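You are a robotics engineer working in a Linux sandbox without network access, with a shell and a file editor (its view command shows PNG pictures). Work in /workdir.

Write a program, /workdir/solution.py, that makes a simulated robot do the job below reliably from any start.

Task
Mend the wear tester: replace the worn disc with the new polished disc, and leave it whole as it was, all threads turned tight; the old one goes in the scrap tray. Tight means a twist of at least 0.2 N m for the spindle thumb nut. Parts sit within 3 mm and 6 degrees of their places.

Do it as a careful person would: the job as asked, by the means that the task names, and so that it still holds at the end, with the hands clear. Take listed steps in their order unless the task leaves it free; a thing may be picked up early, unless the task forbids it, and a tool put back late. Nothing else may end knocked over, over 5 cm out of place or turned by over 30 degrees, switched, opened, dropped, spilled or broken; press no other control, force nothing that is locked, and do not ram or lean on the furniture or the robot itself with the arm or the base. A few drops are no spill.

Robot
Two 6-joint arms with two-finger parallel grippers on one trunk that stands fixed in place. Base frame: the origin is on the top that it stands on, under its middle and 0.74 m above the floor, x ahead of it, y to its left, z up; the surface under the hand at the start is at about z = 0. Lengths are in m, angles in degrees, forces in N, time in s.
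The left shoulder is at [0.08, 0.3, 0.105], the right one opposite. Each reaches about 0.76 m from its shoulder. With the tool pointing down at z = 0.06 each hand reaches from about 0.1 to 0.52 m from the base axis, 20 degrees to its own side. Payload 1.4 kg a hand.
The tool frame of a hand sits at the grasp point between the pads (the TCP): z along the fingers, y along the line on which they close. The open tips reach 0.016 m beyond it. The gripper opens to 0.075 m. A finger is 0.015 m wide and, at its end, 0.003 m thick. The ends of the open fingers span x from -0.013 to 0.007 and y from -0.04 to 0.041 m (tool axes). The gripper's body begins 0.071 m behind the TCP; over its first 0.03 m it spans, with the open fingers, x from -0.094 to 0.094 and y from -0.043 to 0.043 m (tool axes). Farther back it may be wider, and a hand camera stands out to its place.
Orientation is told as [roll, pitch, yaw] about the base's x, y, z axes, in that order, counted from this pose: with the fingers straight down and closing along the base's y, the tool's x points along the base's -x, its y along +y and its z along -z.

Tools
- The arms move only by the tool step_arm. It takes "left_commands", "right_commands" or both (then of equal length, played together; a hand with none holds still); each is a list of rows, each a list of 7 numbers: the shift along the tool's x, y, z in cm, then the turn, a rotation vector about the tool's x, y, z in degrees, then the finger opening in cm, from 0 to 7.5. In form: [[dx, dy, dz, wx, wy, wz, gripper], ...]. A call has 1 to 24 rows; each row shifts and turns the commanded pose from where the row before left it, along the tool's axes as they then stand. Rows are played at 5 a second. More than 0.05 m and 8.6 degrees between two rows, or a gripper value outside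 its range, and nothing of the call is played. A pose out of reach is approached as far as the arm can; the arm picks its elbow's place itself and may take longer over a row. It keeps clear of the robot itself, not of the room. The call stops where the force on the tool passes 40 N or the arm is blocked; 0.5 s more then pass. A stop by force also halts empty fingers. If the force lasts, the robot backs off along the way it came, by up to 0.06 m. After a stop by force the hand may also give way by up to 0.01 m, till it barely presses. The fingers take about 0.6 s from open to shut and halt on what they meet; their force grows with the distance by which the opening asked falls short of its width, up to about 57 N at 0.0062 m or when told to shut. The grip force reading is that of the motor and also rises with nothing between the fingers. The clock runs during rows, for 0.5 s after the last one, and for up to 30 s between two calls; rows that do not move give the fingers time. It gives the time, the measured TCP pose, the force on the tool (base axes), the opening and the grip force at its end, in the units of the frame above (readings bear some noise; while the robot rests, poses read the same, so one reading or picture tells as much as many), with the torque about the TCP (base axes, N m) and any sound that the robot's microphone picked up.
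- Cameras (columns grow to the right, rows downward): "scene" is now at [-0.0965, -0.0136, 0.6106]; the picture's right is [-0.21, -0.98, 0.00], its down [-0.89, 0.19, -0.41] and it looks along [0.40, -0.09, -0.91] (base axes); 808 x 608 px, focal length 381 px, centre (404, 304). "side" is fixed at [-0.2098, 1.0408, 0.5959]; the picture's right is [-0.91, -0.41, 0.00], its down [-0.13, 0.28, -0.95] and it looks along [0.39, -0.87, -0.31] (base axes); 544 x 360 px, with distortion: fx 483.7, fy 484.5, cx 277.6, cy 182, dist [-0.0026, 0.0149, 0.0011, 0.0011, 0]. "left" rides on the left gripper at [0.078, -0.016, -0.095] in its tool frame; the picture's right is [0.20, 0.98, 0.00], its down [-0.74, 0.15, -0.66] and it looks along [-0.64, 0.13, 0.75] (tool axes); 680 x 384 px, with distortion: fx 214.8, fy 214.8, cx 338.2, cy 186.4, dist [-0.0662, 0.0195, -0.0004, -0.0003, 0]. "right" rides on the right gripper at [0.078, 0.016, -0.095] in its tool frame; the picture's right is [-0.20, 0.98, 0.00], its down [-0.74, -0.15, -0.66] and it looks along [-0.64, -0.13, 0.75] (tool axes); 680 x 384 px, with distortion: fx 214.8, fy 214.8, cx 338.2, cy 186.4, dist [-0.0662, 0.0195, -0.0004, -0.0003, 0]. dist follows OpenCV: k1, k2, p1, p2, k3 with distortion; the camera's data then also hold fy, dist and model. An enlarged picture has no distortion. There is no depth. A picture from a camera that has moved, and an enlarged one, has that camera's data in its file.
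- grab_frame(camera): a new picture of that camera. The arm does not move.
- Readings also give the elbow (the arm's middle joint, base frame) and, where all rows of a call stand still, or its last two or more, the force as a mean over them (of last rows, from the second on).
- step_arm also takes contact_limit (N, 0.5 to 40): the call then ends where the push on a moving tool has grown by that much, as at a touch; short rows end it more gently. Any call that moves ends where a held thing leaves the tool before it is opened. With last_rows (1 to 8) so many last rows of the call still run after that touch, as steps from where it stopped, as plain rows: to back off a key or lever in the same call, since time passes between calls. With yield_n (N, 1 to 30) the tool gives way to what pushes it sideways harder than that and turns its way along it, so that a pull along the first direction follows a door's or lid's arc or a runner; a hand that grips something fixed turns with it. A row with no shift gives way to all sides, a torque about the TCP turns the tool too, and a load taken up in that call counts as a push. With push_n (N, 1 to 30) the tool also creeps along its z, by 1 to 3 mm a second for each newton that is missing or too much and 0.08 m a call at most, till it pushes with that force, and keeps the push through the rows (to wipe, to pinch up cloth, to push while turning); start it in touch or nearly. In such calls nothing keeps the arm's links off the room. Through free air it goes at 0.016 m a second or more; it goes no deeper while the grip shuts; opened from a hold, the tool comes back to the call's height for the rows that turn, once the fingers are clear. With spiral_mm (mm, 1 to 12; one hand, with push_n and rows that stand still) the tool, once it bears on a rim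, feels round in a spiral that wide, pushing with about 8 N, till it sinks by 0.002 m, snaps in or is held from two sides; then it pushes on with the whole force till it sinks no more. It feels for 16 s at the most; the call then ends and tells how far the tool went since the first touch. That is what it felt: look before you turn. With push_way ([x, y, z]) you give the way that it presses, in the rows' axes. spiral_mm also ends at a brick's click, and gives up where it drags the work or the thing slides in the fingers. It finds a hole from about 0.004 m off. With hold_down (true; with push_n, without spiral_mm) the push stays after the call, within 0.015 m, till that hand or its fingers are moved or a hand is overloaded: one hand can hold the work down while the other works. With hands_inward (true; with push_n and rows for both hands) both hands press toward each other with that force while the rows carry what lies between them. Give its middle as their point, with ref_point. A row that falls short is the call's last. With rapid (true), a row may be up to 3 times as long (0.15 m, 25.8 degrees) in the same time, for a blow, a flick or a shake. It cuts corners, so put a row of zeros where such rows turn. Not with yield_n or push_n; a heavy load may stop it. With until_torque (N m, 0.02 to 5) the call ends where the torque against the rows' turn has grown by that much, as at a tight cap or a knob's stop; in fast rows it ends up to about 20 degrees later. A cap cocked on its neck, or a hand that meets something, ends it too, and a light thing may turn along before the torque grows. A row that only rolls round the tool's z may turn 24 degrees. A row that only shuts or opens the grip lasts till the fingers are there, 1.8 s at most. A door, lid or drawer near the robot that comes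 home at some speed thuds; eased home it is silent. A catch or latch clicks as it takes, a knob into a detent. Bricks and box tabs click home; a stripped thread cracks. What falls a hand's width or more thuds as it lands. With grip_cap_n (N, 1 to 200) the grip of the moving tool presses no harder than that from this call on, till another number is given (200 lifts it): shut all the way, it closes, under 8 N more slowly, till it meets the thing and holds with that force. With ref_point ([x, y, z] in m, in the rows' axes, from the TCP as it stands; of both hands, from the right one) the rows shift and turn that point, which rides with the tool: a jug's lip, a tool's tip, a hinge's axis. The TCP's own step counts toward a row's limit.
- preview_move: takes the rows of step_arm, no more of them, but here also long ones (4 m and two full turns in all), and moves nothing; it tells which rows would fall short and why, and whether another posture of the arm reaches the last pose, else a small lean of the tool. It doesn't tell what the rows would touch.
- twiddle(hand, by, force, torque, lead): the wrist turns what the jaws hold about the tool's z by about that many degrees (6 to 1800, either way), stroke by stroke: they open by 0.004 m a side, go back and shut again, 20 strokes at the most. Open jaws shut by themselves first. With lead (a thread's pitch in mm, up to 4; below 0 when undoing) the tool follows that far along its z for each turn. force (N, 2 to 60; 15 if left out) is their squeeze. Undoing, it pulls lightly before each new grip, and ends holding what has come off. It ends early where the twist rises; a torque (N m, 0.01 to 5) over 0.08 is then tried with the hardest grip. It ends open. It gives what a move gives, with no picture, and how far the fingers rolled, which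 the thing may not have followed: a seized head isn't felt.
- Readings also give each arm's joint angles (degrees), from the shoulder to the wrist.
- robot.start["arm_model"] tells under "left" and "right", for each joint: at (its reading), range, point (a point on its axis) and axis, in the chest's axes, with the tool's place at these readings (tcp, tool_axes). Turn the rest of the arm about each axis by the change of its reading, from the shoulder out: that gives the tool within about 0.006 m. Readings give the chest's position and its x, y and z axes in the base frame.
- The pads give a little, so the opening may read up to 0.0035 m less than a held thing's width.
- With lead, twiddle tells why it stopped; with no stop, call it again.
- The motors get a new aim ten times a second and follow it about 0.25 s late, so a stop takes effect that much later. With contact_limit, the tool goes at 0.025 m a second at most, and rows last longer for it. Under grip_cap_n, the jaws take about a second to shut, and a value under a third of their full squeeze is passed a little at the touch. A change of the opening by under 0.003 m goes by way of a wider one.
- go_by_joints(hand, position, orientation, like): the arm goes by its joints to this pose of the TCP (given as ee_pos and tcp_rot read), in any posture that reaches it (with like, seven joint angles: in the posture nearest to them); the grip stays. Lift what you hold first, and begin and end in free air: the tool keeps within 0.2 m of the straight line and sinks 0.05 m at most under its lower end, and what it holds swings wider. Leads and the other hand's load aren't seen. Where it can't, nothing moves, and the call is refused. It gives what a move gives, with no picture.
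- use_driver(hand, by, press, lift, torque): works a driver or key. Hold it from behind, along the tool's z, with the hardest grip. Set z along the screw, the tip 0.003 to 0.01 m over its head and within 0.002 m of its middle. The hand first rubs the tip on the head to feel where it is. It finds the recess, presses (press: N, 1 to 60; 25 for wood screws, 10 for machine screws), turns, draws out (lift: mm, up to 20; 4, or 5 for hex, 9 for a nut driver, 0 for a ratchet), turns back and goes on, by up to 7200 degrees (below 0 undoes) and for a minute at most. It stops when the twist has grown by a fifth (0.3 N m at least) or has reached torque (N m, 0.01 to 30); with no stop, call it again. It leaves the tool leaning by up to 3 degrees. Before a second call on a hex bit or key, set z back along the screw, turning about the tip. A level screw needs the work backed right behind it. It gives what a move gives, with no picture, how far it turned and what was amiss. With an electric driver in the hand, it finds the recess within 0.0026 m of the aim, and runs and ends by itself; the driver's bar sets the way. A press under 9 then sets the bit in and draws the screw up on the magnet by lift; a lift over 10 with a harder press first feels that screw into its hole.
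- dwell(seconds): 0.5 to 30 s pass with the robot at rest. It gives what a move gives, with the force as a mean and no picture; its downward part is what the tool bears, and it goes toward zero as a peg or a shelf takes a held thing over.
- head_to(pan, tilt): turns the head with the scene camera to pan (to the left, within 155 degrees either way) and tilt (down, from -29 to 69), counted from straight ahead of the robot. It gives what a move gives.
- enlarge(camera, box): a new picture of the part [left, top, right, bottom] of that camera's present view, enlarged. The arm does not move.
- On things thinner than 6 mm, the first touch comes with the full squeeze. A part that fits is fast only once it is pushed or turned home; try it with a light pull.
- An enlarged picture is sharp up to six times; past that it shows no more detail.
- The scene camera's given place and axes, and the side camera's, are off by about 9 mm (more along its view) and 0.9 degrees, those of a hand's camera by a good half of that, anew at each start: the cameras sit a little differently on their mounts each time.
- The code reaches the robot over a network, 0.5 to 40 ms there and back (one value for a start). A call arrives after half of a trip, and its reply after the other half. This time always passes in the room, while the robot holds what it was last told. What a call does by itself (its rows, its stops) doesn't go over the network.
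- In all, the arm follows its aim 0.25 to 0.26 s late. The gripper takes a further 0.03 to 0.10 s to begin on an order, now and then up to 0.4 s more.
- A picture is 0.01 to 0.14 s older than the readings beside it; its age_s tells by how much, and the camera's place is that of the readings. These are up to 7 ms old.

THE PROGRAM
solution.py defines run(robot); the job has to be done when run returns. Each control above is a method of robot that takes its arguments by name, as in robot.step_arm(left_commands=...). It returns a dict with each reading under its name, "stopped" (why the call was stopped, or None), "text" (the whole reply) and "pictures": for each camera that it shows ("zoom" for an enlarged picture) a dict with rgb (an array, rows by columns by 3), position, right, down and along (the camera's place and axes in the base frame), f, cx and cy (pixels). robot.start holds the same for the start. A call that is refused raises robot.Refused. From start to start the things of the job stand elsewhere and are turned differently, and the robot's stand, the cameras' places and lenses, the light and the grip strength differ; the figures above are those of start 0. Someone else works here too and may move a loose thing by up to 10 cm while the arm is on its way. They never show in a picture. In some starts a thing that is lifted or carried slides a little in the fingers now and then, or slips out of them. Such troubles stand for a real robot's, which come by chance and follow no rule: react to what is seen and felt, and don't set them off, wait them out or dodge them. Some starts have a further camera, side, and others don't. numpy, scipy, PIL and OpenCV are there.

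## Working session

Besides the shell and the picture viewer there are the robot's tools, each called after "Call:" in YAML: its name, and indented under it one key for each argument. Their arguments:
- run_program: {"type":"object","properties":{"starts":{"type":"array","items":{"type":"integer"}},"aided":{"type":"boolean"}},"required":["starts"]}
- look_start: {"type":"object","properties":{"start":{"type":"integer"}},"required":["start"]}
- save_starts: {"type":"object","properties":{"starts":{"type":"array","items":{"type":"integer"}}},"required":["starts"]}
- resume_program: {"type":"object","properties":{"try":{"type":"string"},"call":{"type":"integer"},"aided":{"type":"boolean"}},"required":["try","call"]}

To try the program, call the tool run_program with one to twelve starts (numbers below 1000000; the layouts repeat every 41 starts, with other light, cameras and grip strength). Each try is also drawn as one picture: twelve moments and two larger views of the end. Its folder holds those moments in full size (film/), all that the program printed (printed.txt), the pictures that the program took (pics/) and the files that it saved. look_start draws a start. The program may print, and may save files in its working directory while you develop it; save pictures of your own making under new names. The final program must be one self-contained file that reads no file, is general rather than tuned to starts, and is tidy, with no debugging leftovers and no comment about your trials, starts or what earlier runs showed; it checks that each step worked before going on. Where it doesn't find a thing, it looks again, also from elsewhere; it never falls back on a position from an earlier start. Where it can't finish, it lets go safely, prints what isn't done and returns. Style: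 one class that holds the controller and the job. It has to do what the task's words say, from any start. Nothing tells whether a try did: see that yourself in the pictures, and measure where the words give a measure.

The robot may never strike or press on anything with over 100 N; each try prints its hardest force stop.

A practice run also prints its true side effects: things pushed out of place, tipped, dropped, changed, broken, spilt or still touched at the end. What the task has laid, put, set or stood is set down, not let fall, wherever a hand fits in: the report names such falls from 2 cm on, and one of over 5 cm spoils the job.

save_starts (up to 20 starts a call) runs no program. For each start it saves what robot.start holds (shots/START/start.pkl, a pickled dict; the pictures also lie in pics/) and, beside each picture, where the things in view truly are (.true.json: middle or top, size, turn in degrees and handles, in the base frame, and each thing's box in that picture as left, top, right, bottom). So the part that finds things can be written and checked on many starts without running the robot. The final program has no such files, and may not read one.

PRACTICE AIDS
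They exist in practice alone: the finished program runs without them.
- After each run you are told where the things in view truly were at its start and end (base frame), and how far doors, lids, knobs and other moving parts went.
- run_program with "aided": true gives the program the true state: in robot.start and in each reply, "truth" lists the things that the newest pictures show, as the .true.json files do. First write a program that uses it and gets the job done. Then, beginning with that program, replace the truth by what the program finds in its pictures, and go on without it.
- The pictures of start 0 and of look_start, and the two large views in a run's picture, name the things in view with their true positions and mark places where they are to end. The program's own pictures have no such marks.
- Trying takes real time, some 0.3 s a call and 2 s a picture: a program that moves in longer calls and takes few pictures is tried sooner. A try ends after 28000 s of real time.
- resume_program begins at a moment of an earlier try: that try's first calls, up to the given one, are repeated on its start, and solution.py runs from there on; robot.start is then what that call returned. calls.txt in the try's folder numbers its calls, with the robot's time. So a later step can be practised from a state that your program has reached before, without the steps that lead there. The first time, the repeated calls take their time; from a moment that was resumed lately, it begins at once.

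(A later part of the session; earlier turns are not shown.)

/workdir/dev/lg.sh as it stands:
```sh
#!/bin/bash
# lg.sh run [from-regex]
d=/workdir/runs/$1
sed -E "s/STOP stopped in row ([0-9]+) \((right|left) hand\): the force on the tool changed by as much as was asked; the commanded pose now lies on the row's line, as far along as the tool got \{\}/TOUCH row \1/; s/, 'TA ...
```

Call:
run_program:
  starts: [12,3,8,5,7,2,9,10,13,17,20,21]
  aided: true

```text
start 12: the program ran to its end; ended at 347 s after 201 calls; force stops 0; side effects: none; picture: runs/028_start12/film.png
truly, at the start (base frame, m): wear tester base middle [0.262, -0.04, 0.055], turned -97.0 degrees; polished disc middle [0.232, -0.324, 0.02], turned -116.0 degrees; clamp washer middle [0.268, -0.03, 0.07], turned -97.0 degrees; pin bridge middle [0.267, -0.038, 0.105], turned -97.0 degrees; wear pin middle [0.265, -0.053, 0.117], turned -97.0 degrees; pin weight middle [0.265, -0.053, 0.148], turned -97.0 degrees; spindle thumb nut middle [0.268, -0.03, 0.081], turned -97.0 degrees; worn disc middle [0.268, -0.03, 0.062], turned -97.0 degrees; scrap tray floor top [0.129, 0.166, 0.004], turned -88.0 degrees; disc stand middle [0.232, -0.324, 0.012], turned -116.0 degrees; leaflet middle [0.456, -0.402, 0.133], turned -89.0 degrees; scrap tray middle [0.129, 0.166, 0.014], turned -88.0 degrees
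truly, at the end (base frame, m): wear tester base middle [0.262, -0.04, 0.055], turned -97.0 degrees; polished disc middle [0.232, -0.324, 0.02], turned -116.0 degrees; clamp washer middle [0.049, -0.554, 0.004], turned 101.0 degrees; pin bridge middle [0.132, -0.525, 0.012], turned 140.0 degrees; wear pin middle [0.121, -0.513, 0.051], turned 140.0 degrees; pin weight middle [-0.052, -0.539, 0.012], turned 100.0 degrees; spindle thumb nut middle [0.229, -0.21, 0.008], turned -134.0 degrees; worn disc middle [0.135, 0.163, 0.008], turned -117.0 degrees; scrap tray floor top [0.129, 0.166, 0.004], turned -88.0 degrees; scrap tray middle [0.129, 0.166, 0.014], turned -88.0 degrees
Setback: the right arm was stopped on its way
calls 201 t 339.9 cpu 53

start 3: the program ran to its end; ended at 603 s after 409 calls; force stops 0; side effects: none; picture: runs/028_start3/film.png
truly, at the start (base frame, m): wear tester base middle [0.342, -0.115, 0.055], turned -88.0 degrees; polished disc middle [0.528, -0.203, 0.02], turned -61.0 degrees; clamp washer middle [0.347, -0.105, 0.07], turned -88.0 degrees; pin bridge middle [0.347, -0.113, 0.105], turned -88.0 degrees; wear pin middle [0.348, -0.128, 0.117], turned -88.0 degrees; pin weight middle [0.348, -0.128, 0.148], turned -88.0 degrees; spindle thumb nut middle [0.347, -0.105, 0.081], turned -88.0 degrees; worn disc middle [0.347, -0.105, 0.062], turned -88.0 degrees; scrap tray floor top [0.27, 0.113, 0.004], turned -50.0 degrees; disc stand middle [0.528, -0.203, 0.012], turned -61.0 degrees; scrap tray middle [0.27, 0.113, 0.014], turned -50.0 degrees; leaflet middle [0.597, -0.02, 0.133], turned -44.0 degrees
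truly, at the end (base frame, m): wear tester base middle [0.342, -0.115, 0.055], turned -88.0 degrees; polished disc middle [0.347, -0.104, 0.062], turned 22.0 degrees; clamp washer middle [0.347, -0.105, 0.07], turned -88.0 degrees; pin bridge middle [0.347, -0.113, 0.105], turned -88.0 degrees; wear pin middle [0.348, -0.128, 0.117], turned -87.0 degrees; pin weight middle [0.347, -0.13, 0.148], turned -87.0 degrees; spindle thumb nut middle [0.347, -0.104, 0.081], turned 71.0 degrees; worn disc middle [0.276, 0.111, 0.008], turned -95.0 degrees; scrap tray floor top [0.279, 0.116, 0.004], turned -51.0 degrees; scrap tray middle [0.279, 0.116, 0.014], turned -51.0 degrees
Setback: the new disc did not go home
Setback: the new disc did not go home
calls 409 t 603.1 cpu 54

start 8: the program ran to its end; ended at 592 s after 383 calls; force stops 0; side effects: none; picture: runs/028_start8/film.png
truly, at the start (base frame, m): wear tester base middle [0.326, -0.107, 0.055], turned -114.0 degrees; polished disc middle [0.271, -0.33, 0.02], turned -120.0 degrees; clamp washer middle [0.334, -0.1, 0.07], turned -114.0 degrees; pin bridge middle [0.331, -0.107, 0.105], turned -114.0 degrees; wear pin middle [0.325, -0.121, 0.117], turned -114.0 degrees; pin weight middle [0.325, -0.121, 0.148], turned -114.0 degrees; spindle thumb nut middle [0.334, -0.1, 0.081], turned -114.0 degrees; worn disc middle [0.334, -0.1, 0.062], turned -114.0 degrees; scrap tray floor top [0.291, 0.121, 0.004], turned -96.0 degrees; leaflet middle [0.56, -0.327, 0.133], turned -86.0 degrees; disc stand middle [0.271, -0.33, 0.012], turned -120.0 degrees; scrap tray middle [0.291, 0.121, 0.014], turned -96.0 degrees
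truly, at the end (base frame, m): wear tester base middle [0.326, -0.107, 0.055], turned -114.0 degrees; polished disc middle [0.334, -0.1, 0.062], turned -104.0 degrees; clamp washer middle [0.334, -0.1, 0.07], turned -125.0 degrees; pin bridge middle [0.331, -0.108, 0.105], turned -114.0 degrees; wear pin middle [0.324, -0.121, 0.117], turned -114.0 degrees; pin weight middle [0.324, -0.12, 0.148], turned -125.0 degrees; spindle thumb nut middle [0.334, -0.1, 0.081], turned 56.0 degrees; worn disc middle [0.292, 0.121, 0.008], turned -87.0 degrees; scrap tray floor top [0.291, 0.121, 0.004], turned -96.0 degrees; disc stand middle [0.269, -0.329, 0.012], turned -120.0 degrees; scrap tray middle [0.291, 0.121, 0.014], turned -96.0 degrees; leaflet middle [0.56, -0.327, 0.133], turned -86.0 degrees; yellow exposure panel middle [0.236, -0.893, 0.068], turned -90.0 degrees
calls 383 t 591.6 cpu 56

start 5: the program ran to its end; ended at 787 s after 456 calls; force stops 0; side effects: none; picture: runs/028_start5/film.png
truly, at the start (base frame, m): wear tester base middle [0.244, -0.066, 0.055], turned -122.0 degrees; polished disc middle [0.224, -0.291, 0.02], turned -76.0 degrees; clamp washer middle [0.253, -0.061, 0.07], turned -122.0 degrees; pin bridge middle [0.249, -0.067, 0.105], turned -122.0 degrees; wear pin middle [0.241, -0.08, 0.117], turned -122.0 degrees; pin weight middle [0.241, -0.08, 0.148], turned -122.0 degrees; spindle thumb nut middle [0.253, -0.061, 0.081], turned -122.0 degrees; worn disc middle [0.253, -0.061, 0.062], turned -122.0 degrees; scrap tray floor top [0.369, 0.264, 0.004], turned -57.0 degrees; leaflet middle [0.499, -0.257, 0.133], turned -84.0 degrees; scrap tray middle [0.369, 0.264, 0.014], turned -57.0 degrees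; disc stand middle [0.224, -0.291, 0.012], turned -76.0 degrees
truly, at the end (base frame, m): wear tester base middle [0.244, -0.066, 0.055], turned -122.0 degrees; polished disc middle [0.253, -0.06, 0.062], turned 28.0 degrees; clamp washer middle [0.253, -0.061, 0.07], turned -132.0 degrees; pin bridge middle [0.249, -0.068, 0.105], turned -122.0 degrees; wear pin middle [0.241, -0.081, 0.117], turned -122.0 degrees; pin weight middle [0.242, -0.081, 0.148], turned -118.0 degrees; spindle thumb nut middle [0.253, -0.061, 0.081], turned -148.0 degrees; worn disc middle [0.373, 0.263, 0.008], turned -57.0 degrees; scrap tray floor top [0.369, 0.264, 0.004], turned -57.0 degrees; disc stand middle [0.222, -0.291, 0.012], turned -76.0 degrees; scrap tray middle [0.369, 0.264, 0.014], turned -57.0 degrees; yellow exposure panel middle [0.236, -0.793, 0.068], turned -90.0 degrees; leaflet middle [0.499, -0.257, 0.133], turned -84.0 degrees; purple exposure panel middle [0.308, -0.793, 0.068], turned -90.0 degrees; green exposure panel middle [0.236, -0.855, 0.068], turned -90.0 degrees; red exposure panel middle [0.308, -0.855, 0.068], turned -90.0 degrees
Setback: the nut slipped out of the fingers
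calls 456 t 787.4 cpu 99

start 7: the program ran to its end; ended at 860 s after 456 calls; force stops 0; side effects: wear old on the floor; picture: runs/028_start7/film.png
truly, at the start (base frame, m): wear tester base middle [0.224, -0.007, 0.055], turned -149.0 degrees; polished disc middle [0.227, -0.289, 0.02], turned -113.0 degrees; clamp washer middle [0.235, -0.006, 0.07], turned -149.0 degrees; pin bridge middle [0.229, -0.01, 0.105], turned -149.0 degrees; wear pin middle [0.216, -0.018, 0.117], turned -149.0 degrees; pin weight middle [0.216, -0.018, 0.148], turned -149.0 degrees; spindle thumb nut middle [0.235, -0.006, 0.081], turned -149.0 degrees; worn disc middle [0.235, -0.006, 0.062], turned -149.0 degrees; scrap tray floor top [0.369, 0.221, 0.004], turned -103.0 degrees; scrap tray middle [0.369, 0.221, 0.014], turned -103.0 degrees; leaflet middle [0.54, -0.273, 0.133], turned -102.0 degrees; disc stand middle [0.227, -0.289, 0.012], turned -113.0 degrees
truly, at the end (base frame, m): wear tester base middle [0.254, 0.019, 0.055], turned -137.0 degrees; polished disc middle [0.227, -0.289, 0.02], turned -113.0 degrees; clamp washer middle [0.181, -0.536, 0.004], turned 101.0 degrees; pin bridge middle [0.084, -0.574, 0.012], turned 96.0 degrees; wear pin middle [0.083, -0.561, 0.051], turned 96.0 degrees; pin weight middle [0.339, -0.211, 0.012], turned 165.0 degrees; spindle thumb nut middle [0.242, -0.181, 0.008], turned -104.0 degrees; worn disc middle [2.703, 1.657, -0.736], turned -20.0 degrees; scrap tray floor top [0.369, 0.221, 0.004], turned -103.0 degrees; disc stand middle [0.227, -0.289, 0.012], turned -113.0 degrees; yellow exposure panel middle [0.236, -0.793, 0.068], turned -90.0 degrees; scrap tray middle [0.369, 0.221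, 0.014], turned -103.0 degrees; purple exposure panel middle [0.308, -0.793, 0.068], turned -90.0 degrees; leaflet middle [0.54, -0.273, 0.133], turned -102.0 degrees; green exposure panel middle [0.236, -0.855, 0.068], turned -90.0 degrees
Setback: the worn disc slipped out of the fingers
Setback: the tester is not where it was
Setback: the right arm was stopped on its way
Setback: the right arm was stopped on its way
Setback: the right arm was stopped on its way
Not done (the worn disc is nowhere to be seen): worn disc to tray; new disc to tester; washer to tester; nut to tester; bridge to tester; weight to pin
calls 456 t 860.2 cpu 425

start 2: the program ran to its end; ended at 589 s after 382 calls; force stops 0; side effects: none; picture: runs/028_start2/film.png
truly, at the start (base frame, m): wear tester base middle [0.328, -0.147, 0.055], turned -89.0 degrees; polished disc middle [0.311, -0.35, 0.02], turned -109.0 degrees; clamp washer middle [0.333, -0.137, 0.07], turned -89.0 degrees; pin bridge middle [0.333, -0.145, 0.105], turned -89.0 degrees; wear pin middle [0.334, -0.16, 0.117], turned -89.0 degrees; pin weight middle [0.334, -0.16, 0.148], turned -89.0 degrees; spindle thumb nut middle [0.333, -0.137, 0.081], turned -89.0 degrees; worn disc middle [0.333, -0.137, 0.062], turned -89.0 degrees; scrap tray floor top [0.358, 0.163, 0.004], turned -58.0 degrees; leaflet middle [0.524, -0.385, 0.133], turned -86.0 degrees; disc stand middle [0.311, -0.35, 0.012], turned -109.0 degrees; scrap tray middle [0.358, 0.163, 0.014], turned -58.0 degrees
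truly, at the end (base frame, m): wear tester base middle [0.328, -0.147, 0.055], turned -89.0 degrees; polished disc middle [0.333, -0.137, 0.062], turned -18.0 degrees; clamp washer middle [0.333, -0.137, 0.07], turned -88.0 degrees; pin bridge middle [0.333, -0.145, 0.105], turned -89.0 degrees; wear pin middle [0.333, -0.16, 0.117], turned -89.0 degrees; pin weight middle [0.332, -0.16, 0.148], turned -78.0 degrees; spindle thumb nut middle [0.333, -0.137, 0.081], turned 78.0 degrees; worn disc middle [0.363, 0.159, 0.008], turned -48.0 degrees; scrap tray floor top [0.358, 0.163, 0.004], turned -58.0 degrees; disc stand middle [0.308, -0.35, 0.012], turned -109.0 degrees; leaflet middle [0.524, -0.385, 0.133], turned -86.0 degrees; scrap tray middle [0.358, 0.163, 0.014], turned -58.0 degrees
calls 382 t 589.2 cpu 65

start 9: the program ran to its end; ended at 598 s after 381 calls; force stops 0; side effects: none; picture: runs/028_start9/film.png
truly, at the start (base frame, m): wear tester base middle [0.264, -0.103, 0.055], turned -43.0 degrees; polished disc middle [0.338, -0.317, 0.02], turned -95.0 degrees; clamp washer middle [0.26, -0.093, 0.07], turned -43.0 degrees; pin bridge middle [0.266, -0.098, 0.105], turned -43.0 degrees; wear pin middle [0.277, -0.109, 0.117], turned -43.0 degrees; pin weight middle [0.277, -0.109, 0.148], turned -43.0 degrees; spindle thumb nut middle [0.26, -0.093, 0.081], turned -43.0 degrees; worn disc middle [0.26, -0.093, 0.062], turned -43.0 degrees; scrap tray floor top [0.336, 0.168, 0.004], turned -88.0 degrees; disc stand middle [0.338, -0.317, 0.012], turned -95.0 degrees; scrap tray middle [0.336, 0.168, 0.014], turned -88.0 degrees; leaflet middle [0.525, -0.438, 0.133], turned -85.0 degrees
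truly, at the end (base frame, m): wear tester base middle [0.264, -0.103, 0.055], turned -43.0 degrees; polished disc middle [0.26, -0.093, 0.062], turned -104.0 degrees; clamp washer middle [0.26, -0.093, 0.07], turned -57.0 degrees; pin bridge middle [0.266, -0.098, 0.105], turned -43.0 degrees; wear pin middle [0.277, -0.108, 0.117], turned -44.0 degrees; pin weight middle [0.279, -0.108, 0.148], turned -53.0 degrees; spindle thumb nut middle [0.26, -0.093, 0.081], turned -26.0 degrees; worn disc middle [0.337, 0.166, 0.008], turned -29.0 degrees; scrap tray floor top [0.336, 0.168, 0.004], turned -88.0 degrees; disc stand middle [0.336, -0.317, 0.012], turned -95.0 degrees; leaflet middle [0.525, -0.438, 0.133], turned -85.0 degrees; scrap tray middle [0.336, 0.168, 0.014], turned -88.0 degrees
calls 381 t 598.1 cpu 50

start 10: the program ran to its end; ended at 260 s after 163 calls; force stops 0; side effects: none; picture: runs/028_start10/film.png
truly, at the start (base frame, m): wear tester base middle [0.339, -0.107, 0.055], turned -71.0 degrees; polished disc middle [0.333, -0.346, 0.02], turned -57.0 degrees; clamp washer middle [0.341, -0.096, 0.07], turned -71.0 degrees; pin bridge middle [0.343, -0.103, 0.105], turned -71.0 degrees; wear pin middle [0.348, -0.117, 0.117], turned -71.0 degrees; pin weight middle [0.348, -0.117, 0.148], turned -71.0 degrees; spindle thumb nut middle [0.341, -0.096, 0.081], turned -71.0 degrees; worn disc middle [0.341, -0.096, 0.062], turned -71.0 degrees; scrap tray floor top [0.389, 0.166, 0.004], turned -100.0 degrees; disc stand middle [0.333, -0.346, 0.012], turned -57.0 degrees; scrap tray middle [0.389, 0.166, 0.014], turned -100.0 degrees; leaflet middle [0.565, -0.39, 0.133], turned -95.0 degrees
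truly, at the end (base frame, m): wear tester base middle [0.339, -0.107, 0.055], turned -71.0 degrees; polished disc middle [0.333, -0.346, 0.02], turned -57.0 degrees; clamp washer middle [0.262, -0.267, 0.004], turned -131.0 degrees; pin bridge middle [0.132, -0.56, 0.012], turned 135.0 degrees; wear pin middle [0.123, -0.549, 0.051], turned 134.0 degrees; pin weight middle [0.191, -0.108, 0.012], turned -15.0 degrees; spindle thumb nut middle [0.234, -0.199, 0.008], turned -54.0 degrees; worn disc middle [0.341, -0.096, 0.062], turned -71.0 degrees; scrap tray floor top [0.389, 0.166, 0.004], turned -100.0 degrees; disc stand middle [0.333, -0.346, 0.012], turned -57.0 degrees; leaflet middle [0.565, -0.39, 0.133], turned -95.0 degrees; scrap tray middle [0.389, 0.166, 0.014], turned -100.0 degrees
calls 163 t 260.1 cpu 30

start 13: the program ran to its end; ended at 180 s after 86 calls; force stops 0; side effects: none; picture: runs/028_start13/film.png
truly, at the start (base frame, m): wear tester base middle [0.249, -0.167, 0.055], turned -136.0 degrees; polished disc middle [0.183, -0.37, 0.02], turned -85.0 degrees; clamp washer middle [0.26, -0.163, 0.07], turned -136.0 degrees; pin bridge middle [0.254, -0.169, 0.105], turned -136.0 degrees; wear pin middle [0.243, -0.179, 0.117], turned -136.0 degrees; pin weight middle [0.243, -0.179, 0.148], turned -136.0 degrees; spindle thumb nut middle [0.26, -0.163, 0.081], turned -136.0 degrees; worn disc middle [0.26, -0.163, 0.062], turned -136.0 degrees; scrap tray floor top [0.24, 0.149, 0.004], turned -62.0 degrees; leaflet middle [0.503, -0.42, 0.133], turned -90.0 degrees; scrap tray middle [0.24, 0.149, 0.014], turned -62.0 degrees; disc stand middle [0.183, -0.37, 0.012], turned -85.0 degrees
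truly, at the end (base frame, m): wear tester base middle [0.249, -0.167, 0.055], turned -136.0 degrees; polished disc middle [0.183, -0.37, 0.02], turned -85.0 degrees; clamp washer middle [0.26, -0.163, 0.07], turned -136.0 degrees; pin bridge middle [0.037, -0.561, 0.012], turned 86.0 degrees; wear pin middle [0.037, -0.546, 0.051], turned 86.0 degrees; pin weight middle [0.155, -0.565, 0.012], turned 110.0 degrees; spindle thumb nut middle [0.26, -0.163, 0.081], turned -136.0 degrees; worn disc middle [0.26, -0.163, 0.062], turned -136.0 degrees; scrap tray floor top [0.24, 0.149, 0.004], turned -62.0 degrees; disc stand middle [0.183, -0.37, 0.012], turned -85.0 degrees; yellow exposure panel middle [0.186, -0.893, 0.068], turned -90.0 degrees; scrap tray middle [0.24, 0.149, 0.014], turned -62.0 degrees; purple exposure panel middle [0.258, -0.893, 0.068], turned -90.0 degrees; green exposure panel middle [0.186, -0.955, 0.068], turned -90.0 degrees; panel holder middle [0.222, -0.955, 0.012], turned -90.0 degrees; red exposure panel middle [0.258, -0.955, 0.068], turned -90.0 degrees
calls 86 t 179.6 cpu 88

start 17: the program ran to its end; ended at 363 s after 221 calls; force stops 0; side effects: none; picture: runs/028_start17/film.png
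truly, at the start (base frame, m): wear tester base middle [0.217, -0.116, 0.055], turned -108.0 degrees; polished disc middle [0.222, -0.308, 0.02], turned -81.0 degrees; clamp washer middle [0.225, -0.108, 0.07], turned -108.0 degrees; pin bridge middle [0.222, -0.116, 0.105], turned -108.0 degrees; wear pin middle [0.217, -0.13, 0.117], turned -108.0 degrees; pin weight middle [0.217, -0.13, 0.148], turned -108.0 degrees; spindle thumb nut middle [0.225, -0.108, 0.081], turned -108.0 degrees; worn disc middle [0.225, -0.108, 0.062], turned -108.0 degrees; scrap tray floor top [0.394, 0.11, 0.004], turned -86.0 degrees; leaflet middle [0.542, -0.432, 0.133], turned -80.0 degrees; disc stand middle [0.222, -0.308, 0.012], turned -81.0 degrees; scrap tray middle [0.394, 0.11, 0.014], turned -86.0 degrees
truly, at the end (base frame, m): wear tester base middle [0.217, -0.116, 0.055], turned -108.0 degrees; polished disc middle [0.225, -0.108, 0.062], turned -79.0 degrees; clamp washer middle [0.231, -0.615, 0.004], turned 114.0 degrees; pin bridge middle [0.033, -0.539, 0.012], turned 79.0 degrees; wear pin middle [0.036, -0.525, 0.051], turned 79.0 degrees; pin weight middle [0.146, -0.55, 0.012], turned 115.0 degrees; spindle thumb nut middle [0.333, -0.379, 0.008], turned -94.0 degrees; worn disc middle [0.395, 0.111, 0.008], turned -86.0 degrees; scrap tray floor top [0.394, 0.11, 0.004], turned -86.0 degrees; disc stand middle [0.22, -0.308, 0.012], turned -81.0 degrees; scrap tray middle [0.394, 0.11, 0.014], turned -86.0 degrees; leaflet middle [0.542, -0.432, 0.133], turned -80.0 degrees
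calls 221 t 362.7 cpu 35

start 20: the program ran to its end; ended at 372 s after 243 calls; force stops 0; side effects: none; picture: runs/028_start20/film.png
truly, at the start (base frame, m): wear tester base middle [0.197, 0.0, 0.055], turned -68.0 degrees; polished disc middle [0.306, -0.283, 0.02], turned -96.0 degrees; clamp washer middle [0.198, 0.012, 0.07], turned -68.0 degrees; pin bridge middle [0.201, 0.004, 0.105], turned -68.0 degrees; wear pin middle [0.207, -0.01, 0.117], turned -68.0 degrees; pin weight middle [0.207, -0.01, 0.148], turned -68.0 degrees; spindle thumb nut middle [0.198, 0.012, 0.081], turned -68.0 degrees; worn disc middle [0.198, 0.012, 0.062], turned -68.0 degrees; scrap tray floor top [0.347, 0.264, 0.004], turned -72.0 degrees; scrap tray middle [0.347, 0.264, 0.014], turned -72.0 degrees; disc stand middle [0.306, -0.283, 0.012], turned -96.0 degrees; leaflet middle [0.562, -0.335, 0.133], turned -94.0 degrees
truly, at the end (base frame, m): wear tester base middle [0.197, 0.0, 0.055], turned -68.0 degrees; polished disc middle [0.198, 0.011, 0.062], turned -8.0 degrees; clamp washer middle [0.198, 0.012, 0.07], turned -67.0 degrees; pin bridge middle [0.131, -0.562, 0.012], turned 136.0 degrees; wear pin middle [0.119, -0.553, 0.051], turned 136.0 degrees; pin weight middle [0.366, -0.167, 0.012], turned -105.0 degrees; spindle thumb nut middle [0.229, -0.195, 0.008], turned -69.0 degrees; worn disc middle [0.354, 0.268, 0.008], turned -24.0 degrees; scrap tray floor top [0.348, 0.267, 0.004], turned -73.0 degrees; scrap tray middle [0.348, 0.267, 0.014], turned -73.0 degrees; disc stand middle [0.305, -0.282, 0.012], turned -96.0 degrees
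calls 243 t 371.8 cpu 35

start 21: the program ran to its end; ended at 581 s after 385 calls; force stops 0; side effects: none; picture: runs/028_start21/film.png
truly, at the start (base frame, m): wear tester base middle [0.302, -0.131, 0.055], turned -104.0 degrees; polished disc middle [0.358, -0.39, 0.02], turned -64.0 degrees; clamp washer middle [0.309, -0.123, 0.07], turned -104.0 degrees; pin bridge middle [0.307, -0.131, 0.105], turned -104.0 degrees; wear pin middle [0.304, -0.145, 0.117], turned -104.0 degrees; pin weight middle [0.304, -0.145, 0.148], turned -104.0 degrees; spindle thumb nut middle [0.309, -0.123, 0.081], turned -104.0 degrees; worn disc middle [0.309, -0.123, 0.062], turned -104.0 degrees; scrap tray floor top [0.349, 0.124, 0.004], turned -117.0 degrees; disc stand middle [0.358, -0.39, 0.012], turned -64.0 degrees; leaflet middle [0.568, -0.275, 0.133], turned -88.0 degrees; scrap tray middle [0.349, 0.124, 0.014], turned -117.0 degrees
truly, at the end (base frame, m): wear tester base middle [0.302, -0.131, 0.055], turned -104.0 degrees; polished disc middle [0.309, -0.123, 0.062], turned 6.0 degrees; clamp washer middle [0.31, -0.123, 0.07], turned -65.0 degrees; pin bridge middle [0.308, -0.13, 0.105], turned -104.0 degrees; wear pin middle [0.304, -0.145, 0.117], turned -107.0 degrees; pin weight middle [0.304, -0.146, 0.148], turned -106.0 degrees; spindle thumb nut middle [0.309, -0.123, 0.081], turned 92.0 degrees; worn disc middle [0.351, 0.124, 0.008], turned -116.0 degrees; scrap tray floor top [0.349, 0.124, 0.004], turned -117.0 degrees; disc stand middle [0.357, -0.39, 0.012], turned -64.0 degrees; scrap tray middle [0.349, 0.124, 0.014], turned -117.0 degrees; leaflet middle [0.568, -0.275, 0.133], turned -88.0 degrees
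calls 385 t 580.7 cpu 45
```

```bash
cd /workdir/dev; W=230 ./lg.sh 028_start7 "worn disc -> tray" | grep -v "identify" | head -60; echo; W=230 ./lg.sh 028_start12 | grep -B12 -A8 "was stopped"; cat ../runs/028_start7/calls.txt | sed -n 176,190p
```

```text
== worn disc -> tray #167 t=271.5
  plan merit 9.0 left [-62 374  74  -8  -6 -37] w 58 down 0->0 cpu 0.9
  #168 fingers 75 gap 74.7 force 0.0 F[-0.7, -0.3, 0.7]
  #169 fit49 calibrate [] d[-5.4 1.6 1.9|0.1 -0.0 0.0] share 0.88 n 156 ev 81
  #170 travel left [-62 200 210 -20   0   0] cpu 0.8 gaps [ 78. -32.] ends [ 78. -32.] n 20
  #171 fit50 look_at ['worn disc'] d[-6.3 -14.5 -34.2|-2.4 -2.9 3.4] share 0.39 n 306 ev 10
  #172 fit51 look_at ['worn disc'] d[-14.5 -40.4 -13.8|-3.1 -2.7 3.5] share 0.91 n 672 ev 288
  #173 travel left [-62 374 124  -8  -6 -37] cpu 0.1 gaps [ 30. -12.] ends [ 30. -12.] n 13
  #174 fit52 look_at ['worn disc'] d[-4.7 -2.8 2.4|-0.0 0.6 0.9] share 0.88 n 574 ev 232
  #175 descend z 87.5 calls 1 miss[-0.7 0.5 -1.1|0.2 -0.3 0.2] trim[1.3 0.4 -1.2|-0.0 0.2 -0.1] F[0.5, 0.1, 1.1]
  #176 fit53 look_at ['worn disc'] d[0.5 -0.1 0.0|-0.1 -0.1 -0.1] share 0.88 n 550 ev 221
  #177 descend z 74.0 calls 1 miss[-1.0 0.0 -0.6|-0.0 -0.0 -0.2] trim[0.6 0.9 -2.3|0.2 -0.1 0.1] F[0.9, -0.4, 0.8]
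  #178 fingers 0 gap 56.4 force 57.2 F[1.9, -2.3, 2.2]
  #180 fit54 look_at_load ['worn disc'] d[-1.1 -0.3 2.2|1.0 -1.1 -0.1] share 0.64 n 146 ev 24
  #181 step_arm {} STOP stopped in row 17 (left hand): the held thing left the tool; the commanded pose is now the measured one {'heard': 'thud'} F[0.3, 0.6, -0.9] M[0.0, -0.02, -0.02] gap 0.0
!! #181 the worn disc slipped out of the fingers
!! back off #181
  #182 step_arm {} STOP None {'heard': 'thud'} F[-0.2, 0.8, -0.5] M[-0.02, 0.0, -0.03] gap 0.0564
  #182 fingers 56 gap 56.4 force 0.1 F[-0.2, 0.8, -0.5]
== worn disc -> tray #183 t=305.8
  #184 travel left [ 50 200 210 -20   0   0] cpu 0.1 gaps [120.  77.] ends [120.  77.] n 17
  #186 travel right [ 57 323 158  -7   0   0] cpu 0.4 gaps [32. 18.] ends [32. 47.] n 28
  #187 fit55 look_at ['tester'] d[-41.1 -5.7 -0.6|-0.1 -0.0 11.6] share 0.95 n 419 ev 218
  #187 found worn disc lost mid [0.369 0.157 0.109] tilt 7 yaw -107 | truth [2.703, 1.657, -0.736] tilt 0 yaw -20.0
!! #187 the tester is not where it was
!! back off #187
  #188 fingers 95 gap 74.7 force 0.1 F[-1.5, -1.8, -1.1]
== worn disc -> tray #189 t=323.9
  #190 fit56 fit_at ['tester'] d[15.5 -11.1 -29.4|1.6 -2.2 -2.1] share 0.62 n 360 ev 137
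  #190 fit57 fit_at ['tester'] d[1.1 -4.0 0.4|0.2 0.1 -2.5] share 0.89 n 507 ev 268
  #191 fit58 fit_at ['tester'] d[-0.3 0.2 -0.2|-0.4 -0.1 -0.0] share 0.92 n 526 ev 275
  #191 found tester table mid [ 0.267 -0.002  0.022] tilt 0 yaw -137 | truth [0.254, 0.019, 0.055] tilt 0 yaw -137.0
  #192 travel right [ 55 200 210 -20   0   0] cpu 0.0 gaps [84. -4.] ends [84. -4.] n 6
  #193 fit59 look_at ['worn disc'] d[-0.8 6.4 -4.3|0.7 -0.0 -0.1] share 0.80 n 458 ev 207
  #194 travel right [ 55 363 158 -11   0   0] cpu 0.0 gaps [50. 14.] ends [50. 14.] n 10
  #195 fit60 look_at ['tester'] d[0.6 -2.8 2.4|-0.7 -0.1 -0.1] share 0.90 n 362 ev 171
  #198 travel right [-50 200 210 -20   0   0] cpu 0.1 gaps [60.  9.] ends [60.  9.] n 22
  #199 travel left [-56 200 210 -20   0   0] cpu 0.6 gaps [105. -28.] ends [105. -28.] n 19
  #200 fit63 look_at ['tester'] d[2.8 0.1 0.3|-0.2 -0.1 0.0] share 0.99 n 740 ev 361
  #201 travel left [-18 332 102   0   0   0] cpu 0.1 gaps [ 51. -20.] ends [ 51. -20.] n 14
  #202 fit64 look_at ['tray'] d[-2.4 1.5 3.7|-0.1 -1.0 1.2] share 0.91 n 316 ev 101
  #209 travel left [ 50 200 210 -20   0   0] cpu 0.1 gaps [86. 77.] ends [86. 77.] n 19
  #210 travel right [-45 200 210 -20   0   0] cpu 0.0 gaps [108.   9.] ends [108.   9.] n 2
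  #221 travel right [ 45 200 210 -20   0   0] cpu 0.1 gaps [84. -4.] ends [84. -4.] n 17
  #232 travel right [  0 200 210 -20   0   0] cpu 0.1 gaps [84. -8.] ends [84. -8.] n 9
  #242 travel right [ 80 200 210 -20   0   0] cpu 0.5 gaps [  8. -12.] ends [ 8. -8.] n 15
  #249 examine worn disc table mid [-0.178  0.132  0.02 ] tilt 38 yaw 90 | truth [2.703, 1.657, -0.736] tilt 0 yaw -20.0
  #250 step_arm {} STOP None {'right hand out of reach, approached as far as the arm can': "row 11 (row 11: the arm would meet the robot's body; short by 0.008 m and 6.0 degrees)"} F[4.2, 0.5, -0.2] M[-0.25, 0.25, -0.31] gap 0.074
  #250 found worn disc lost mid [0.369 0.157 0.109] tilt 7 yaw -107 | truth [2.703, 1.657, -0.736] tilt 0 yaw -20.0
!! #250 the right arm was stopped on its way
!! back off #250
  #251 fingers 95 gap 74.7 force 0.3 F[3.4, 0.2, -0.9]
== worn disc -> tray #252 t=441.4
  #253 travel right [ 55 363 158 -11   0   0] cpu 1.7 gaps [-58.  -8.] ends [-53.  -8.] n 16
  #254 fit419 look_at ['tester'] d[-0.2 0.3 0.9|-0.1 0.2 -0.1] share 0.94 n 375 ev 172
  #257 travel right [-50 200 210 -20   0   0] cpu 0.1 gaps [55.  9.] ends [55.  9.] n 23
  #258 travel left [-19 330 102   0   0   0] cpu 0.1 gaps [51. 84.] ends [51. 84.] n 19
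  #259 fit422 look_at ['tray'] d[-0.9 -0.3 0.1|0.1 -0.1 -0.2] share 0.91 n 314 ev 100
  #266 travel left [ 50 200 210 -20   0   0] cpu 0.1 gaps [84. 77.] ends [84. 77.] n 18
  #267 travel right [-45 200 210 -20   0   0] cpu 0.0 gaps [122.  14.] ends [122.  14.] n 2

  #170 descend z 87.5 calls 1 miss[-0.9 0.4 -4.4|-0.4 0.1 0.0] trim[2.9 -0.9 2.6|0.6 0.2 0.0] F[-0.4, -0.2, 1.5]
  #171 fit49 look_at ['worn disc'] d[0.1 0.1 -0.2|-0.2 0.1 0.1] share 0.88 n 515 ev 227
  #174 descend z 74.0 calls 3 miss[-0.6 -1.1 -0.7|0.2 -0.2 -0.1] trim[1.3 1.5 -1.8|0.0 0.6 0.3] F[0.5, -0.1, 0.5]
  #175 fingers 0 gap 56.5 force 49.9 F[-1.1, -0.1, 1.6]
  #177 fit50 look_at_load ['worn disc'] d[0.9 0.4 -2.1|0.4 1.2 -0.1] share 0.68 n 158 ev 37
  #178 travel right [ 81 467  70 -10  -5 -27] cpu 0.3 gaps [15. 28.] ends [16. 28.] n 16
  #179 fit51 look_at ['tray'] d[2.8 3.9 4.3|2.2 0.9 0.9] share 0.77 n 217 ev 85
  #180 fit52 look_at_load ['worn disc'] d[-0.6 0.2 0.8|0.6 -0.5 -0.1] share 0.67 n 154 ev 32
  #181 descend z 54.9 calls 1 miss[2.8 0.3 -1.2|0.1 0.4 -0.1] trim[-0.1 2.6 11.9|1.5 -0.2 0.2] F[0.3, 3.7, -0.7]
  #182 fit53 look_at ['tray'] d[0.3 1.8 0.5|-0.9 -0.5 -0.5] share 0.93 n 222 ev 106
  #184 descend z 45.9 calls 2 miss[0.1 0.1 0.9|0.1 -0.1 -0.0] trim[1.6 3.7 5.5|1.0 0.0 0.0] F[0.6, -3.3, -2.7]
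  #186 step_arm {} STOP None {'right hand out of reach, approached as far as the arm can': "row 5 (row 5: the arm would meet the robot's body; short by 0.003 m and 0.0 degrees)"} F[1.4, 7.8, 3.2] M[-0.17, -0.07, 0.02] gap 0.0565
!! #186 the right arm was stopped on its way
!! back off #186
== worn disc -> tray #187 t=327.2
  #188 travel right [ 80 474  71  -9  -6 -37] cpu 0.0 gaps [14. 27.] ends [14. 27.] n 3
  #189 fit54 look_at ['tray'] d[1.5 -3.4 -0.1|2.1 -0.1 -0.2] share 0.71 n 216 ev 80
  #190 fit55 look_at_load ['worn disc'] d[-0.6 -0.4 0.8|-0.3 -0.3 0.1] share 0.60 n 140 ev 35
  #191 descend z 55.6 calls 1 miss[0.7 1.7 3.3|0.8 0.0 0.0] trim[-0.4 -1.0 6.9|0.2 -0.0 -0.2] F[0.7, 3.2, -1.6]
  #192 fit56 look_at ['tray'] d[0.5 1.1 -0.1|0.0 0.3 0.3] share 0.61 n 203 ev 64
  #193 descend z 46.6 calls 1 miss[-0.7 0.2 -0.9|-0.1 0.0 0.2] trim[0.3 0.8 10.2|1.0 -0.1 -0.3] F[0.6, 3.2, -0.7]
176 292.8 s enlarge
177 294.4 s step_arm
178 295.7 s step_arm
179 298.4 s step_arm
180 298.4 s enlarge
181 302.4 s step_arm
182 303.9 s step_arm
183 305.8 s step_arm
184 310.2 s step_arm
185 316.4 s step_arm
186 318.0 s step_arm
187 318.0 s enlarge
188 321.8 s step_arm
189 323.9 s step_arm
190 323.9 s grab_frame
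```

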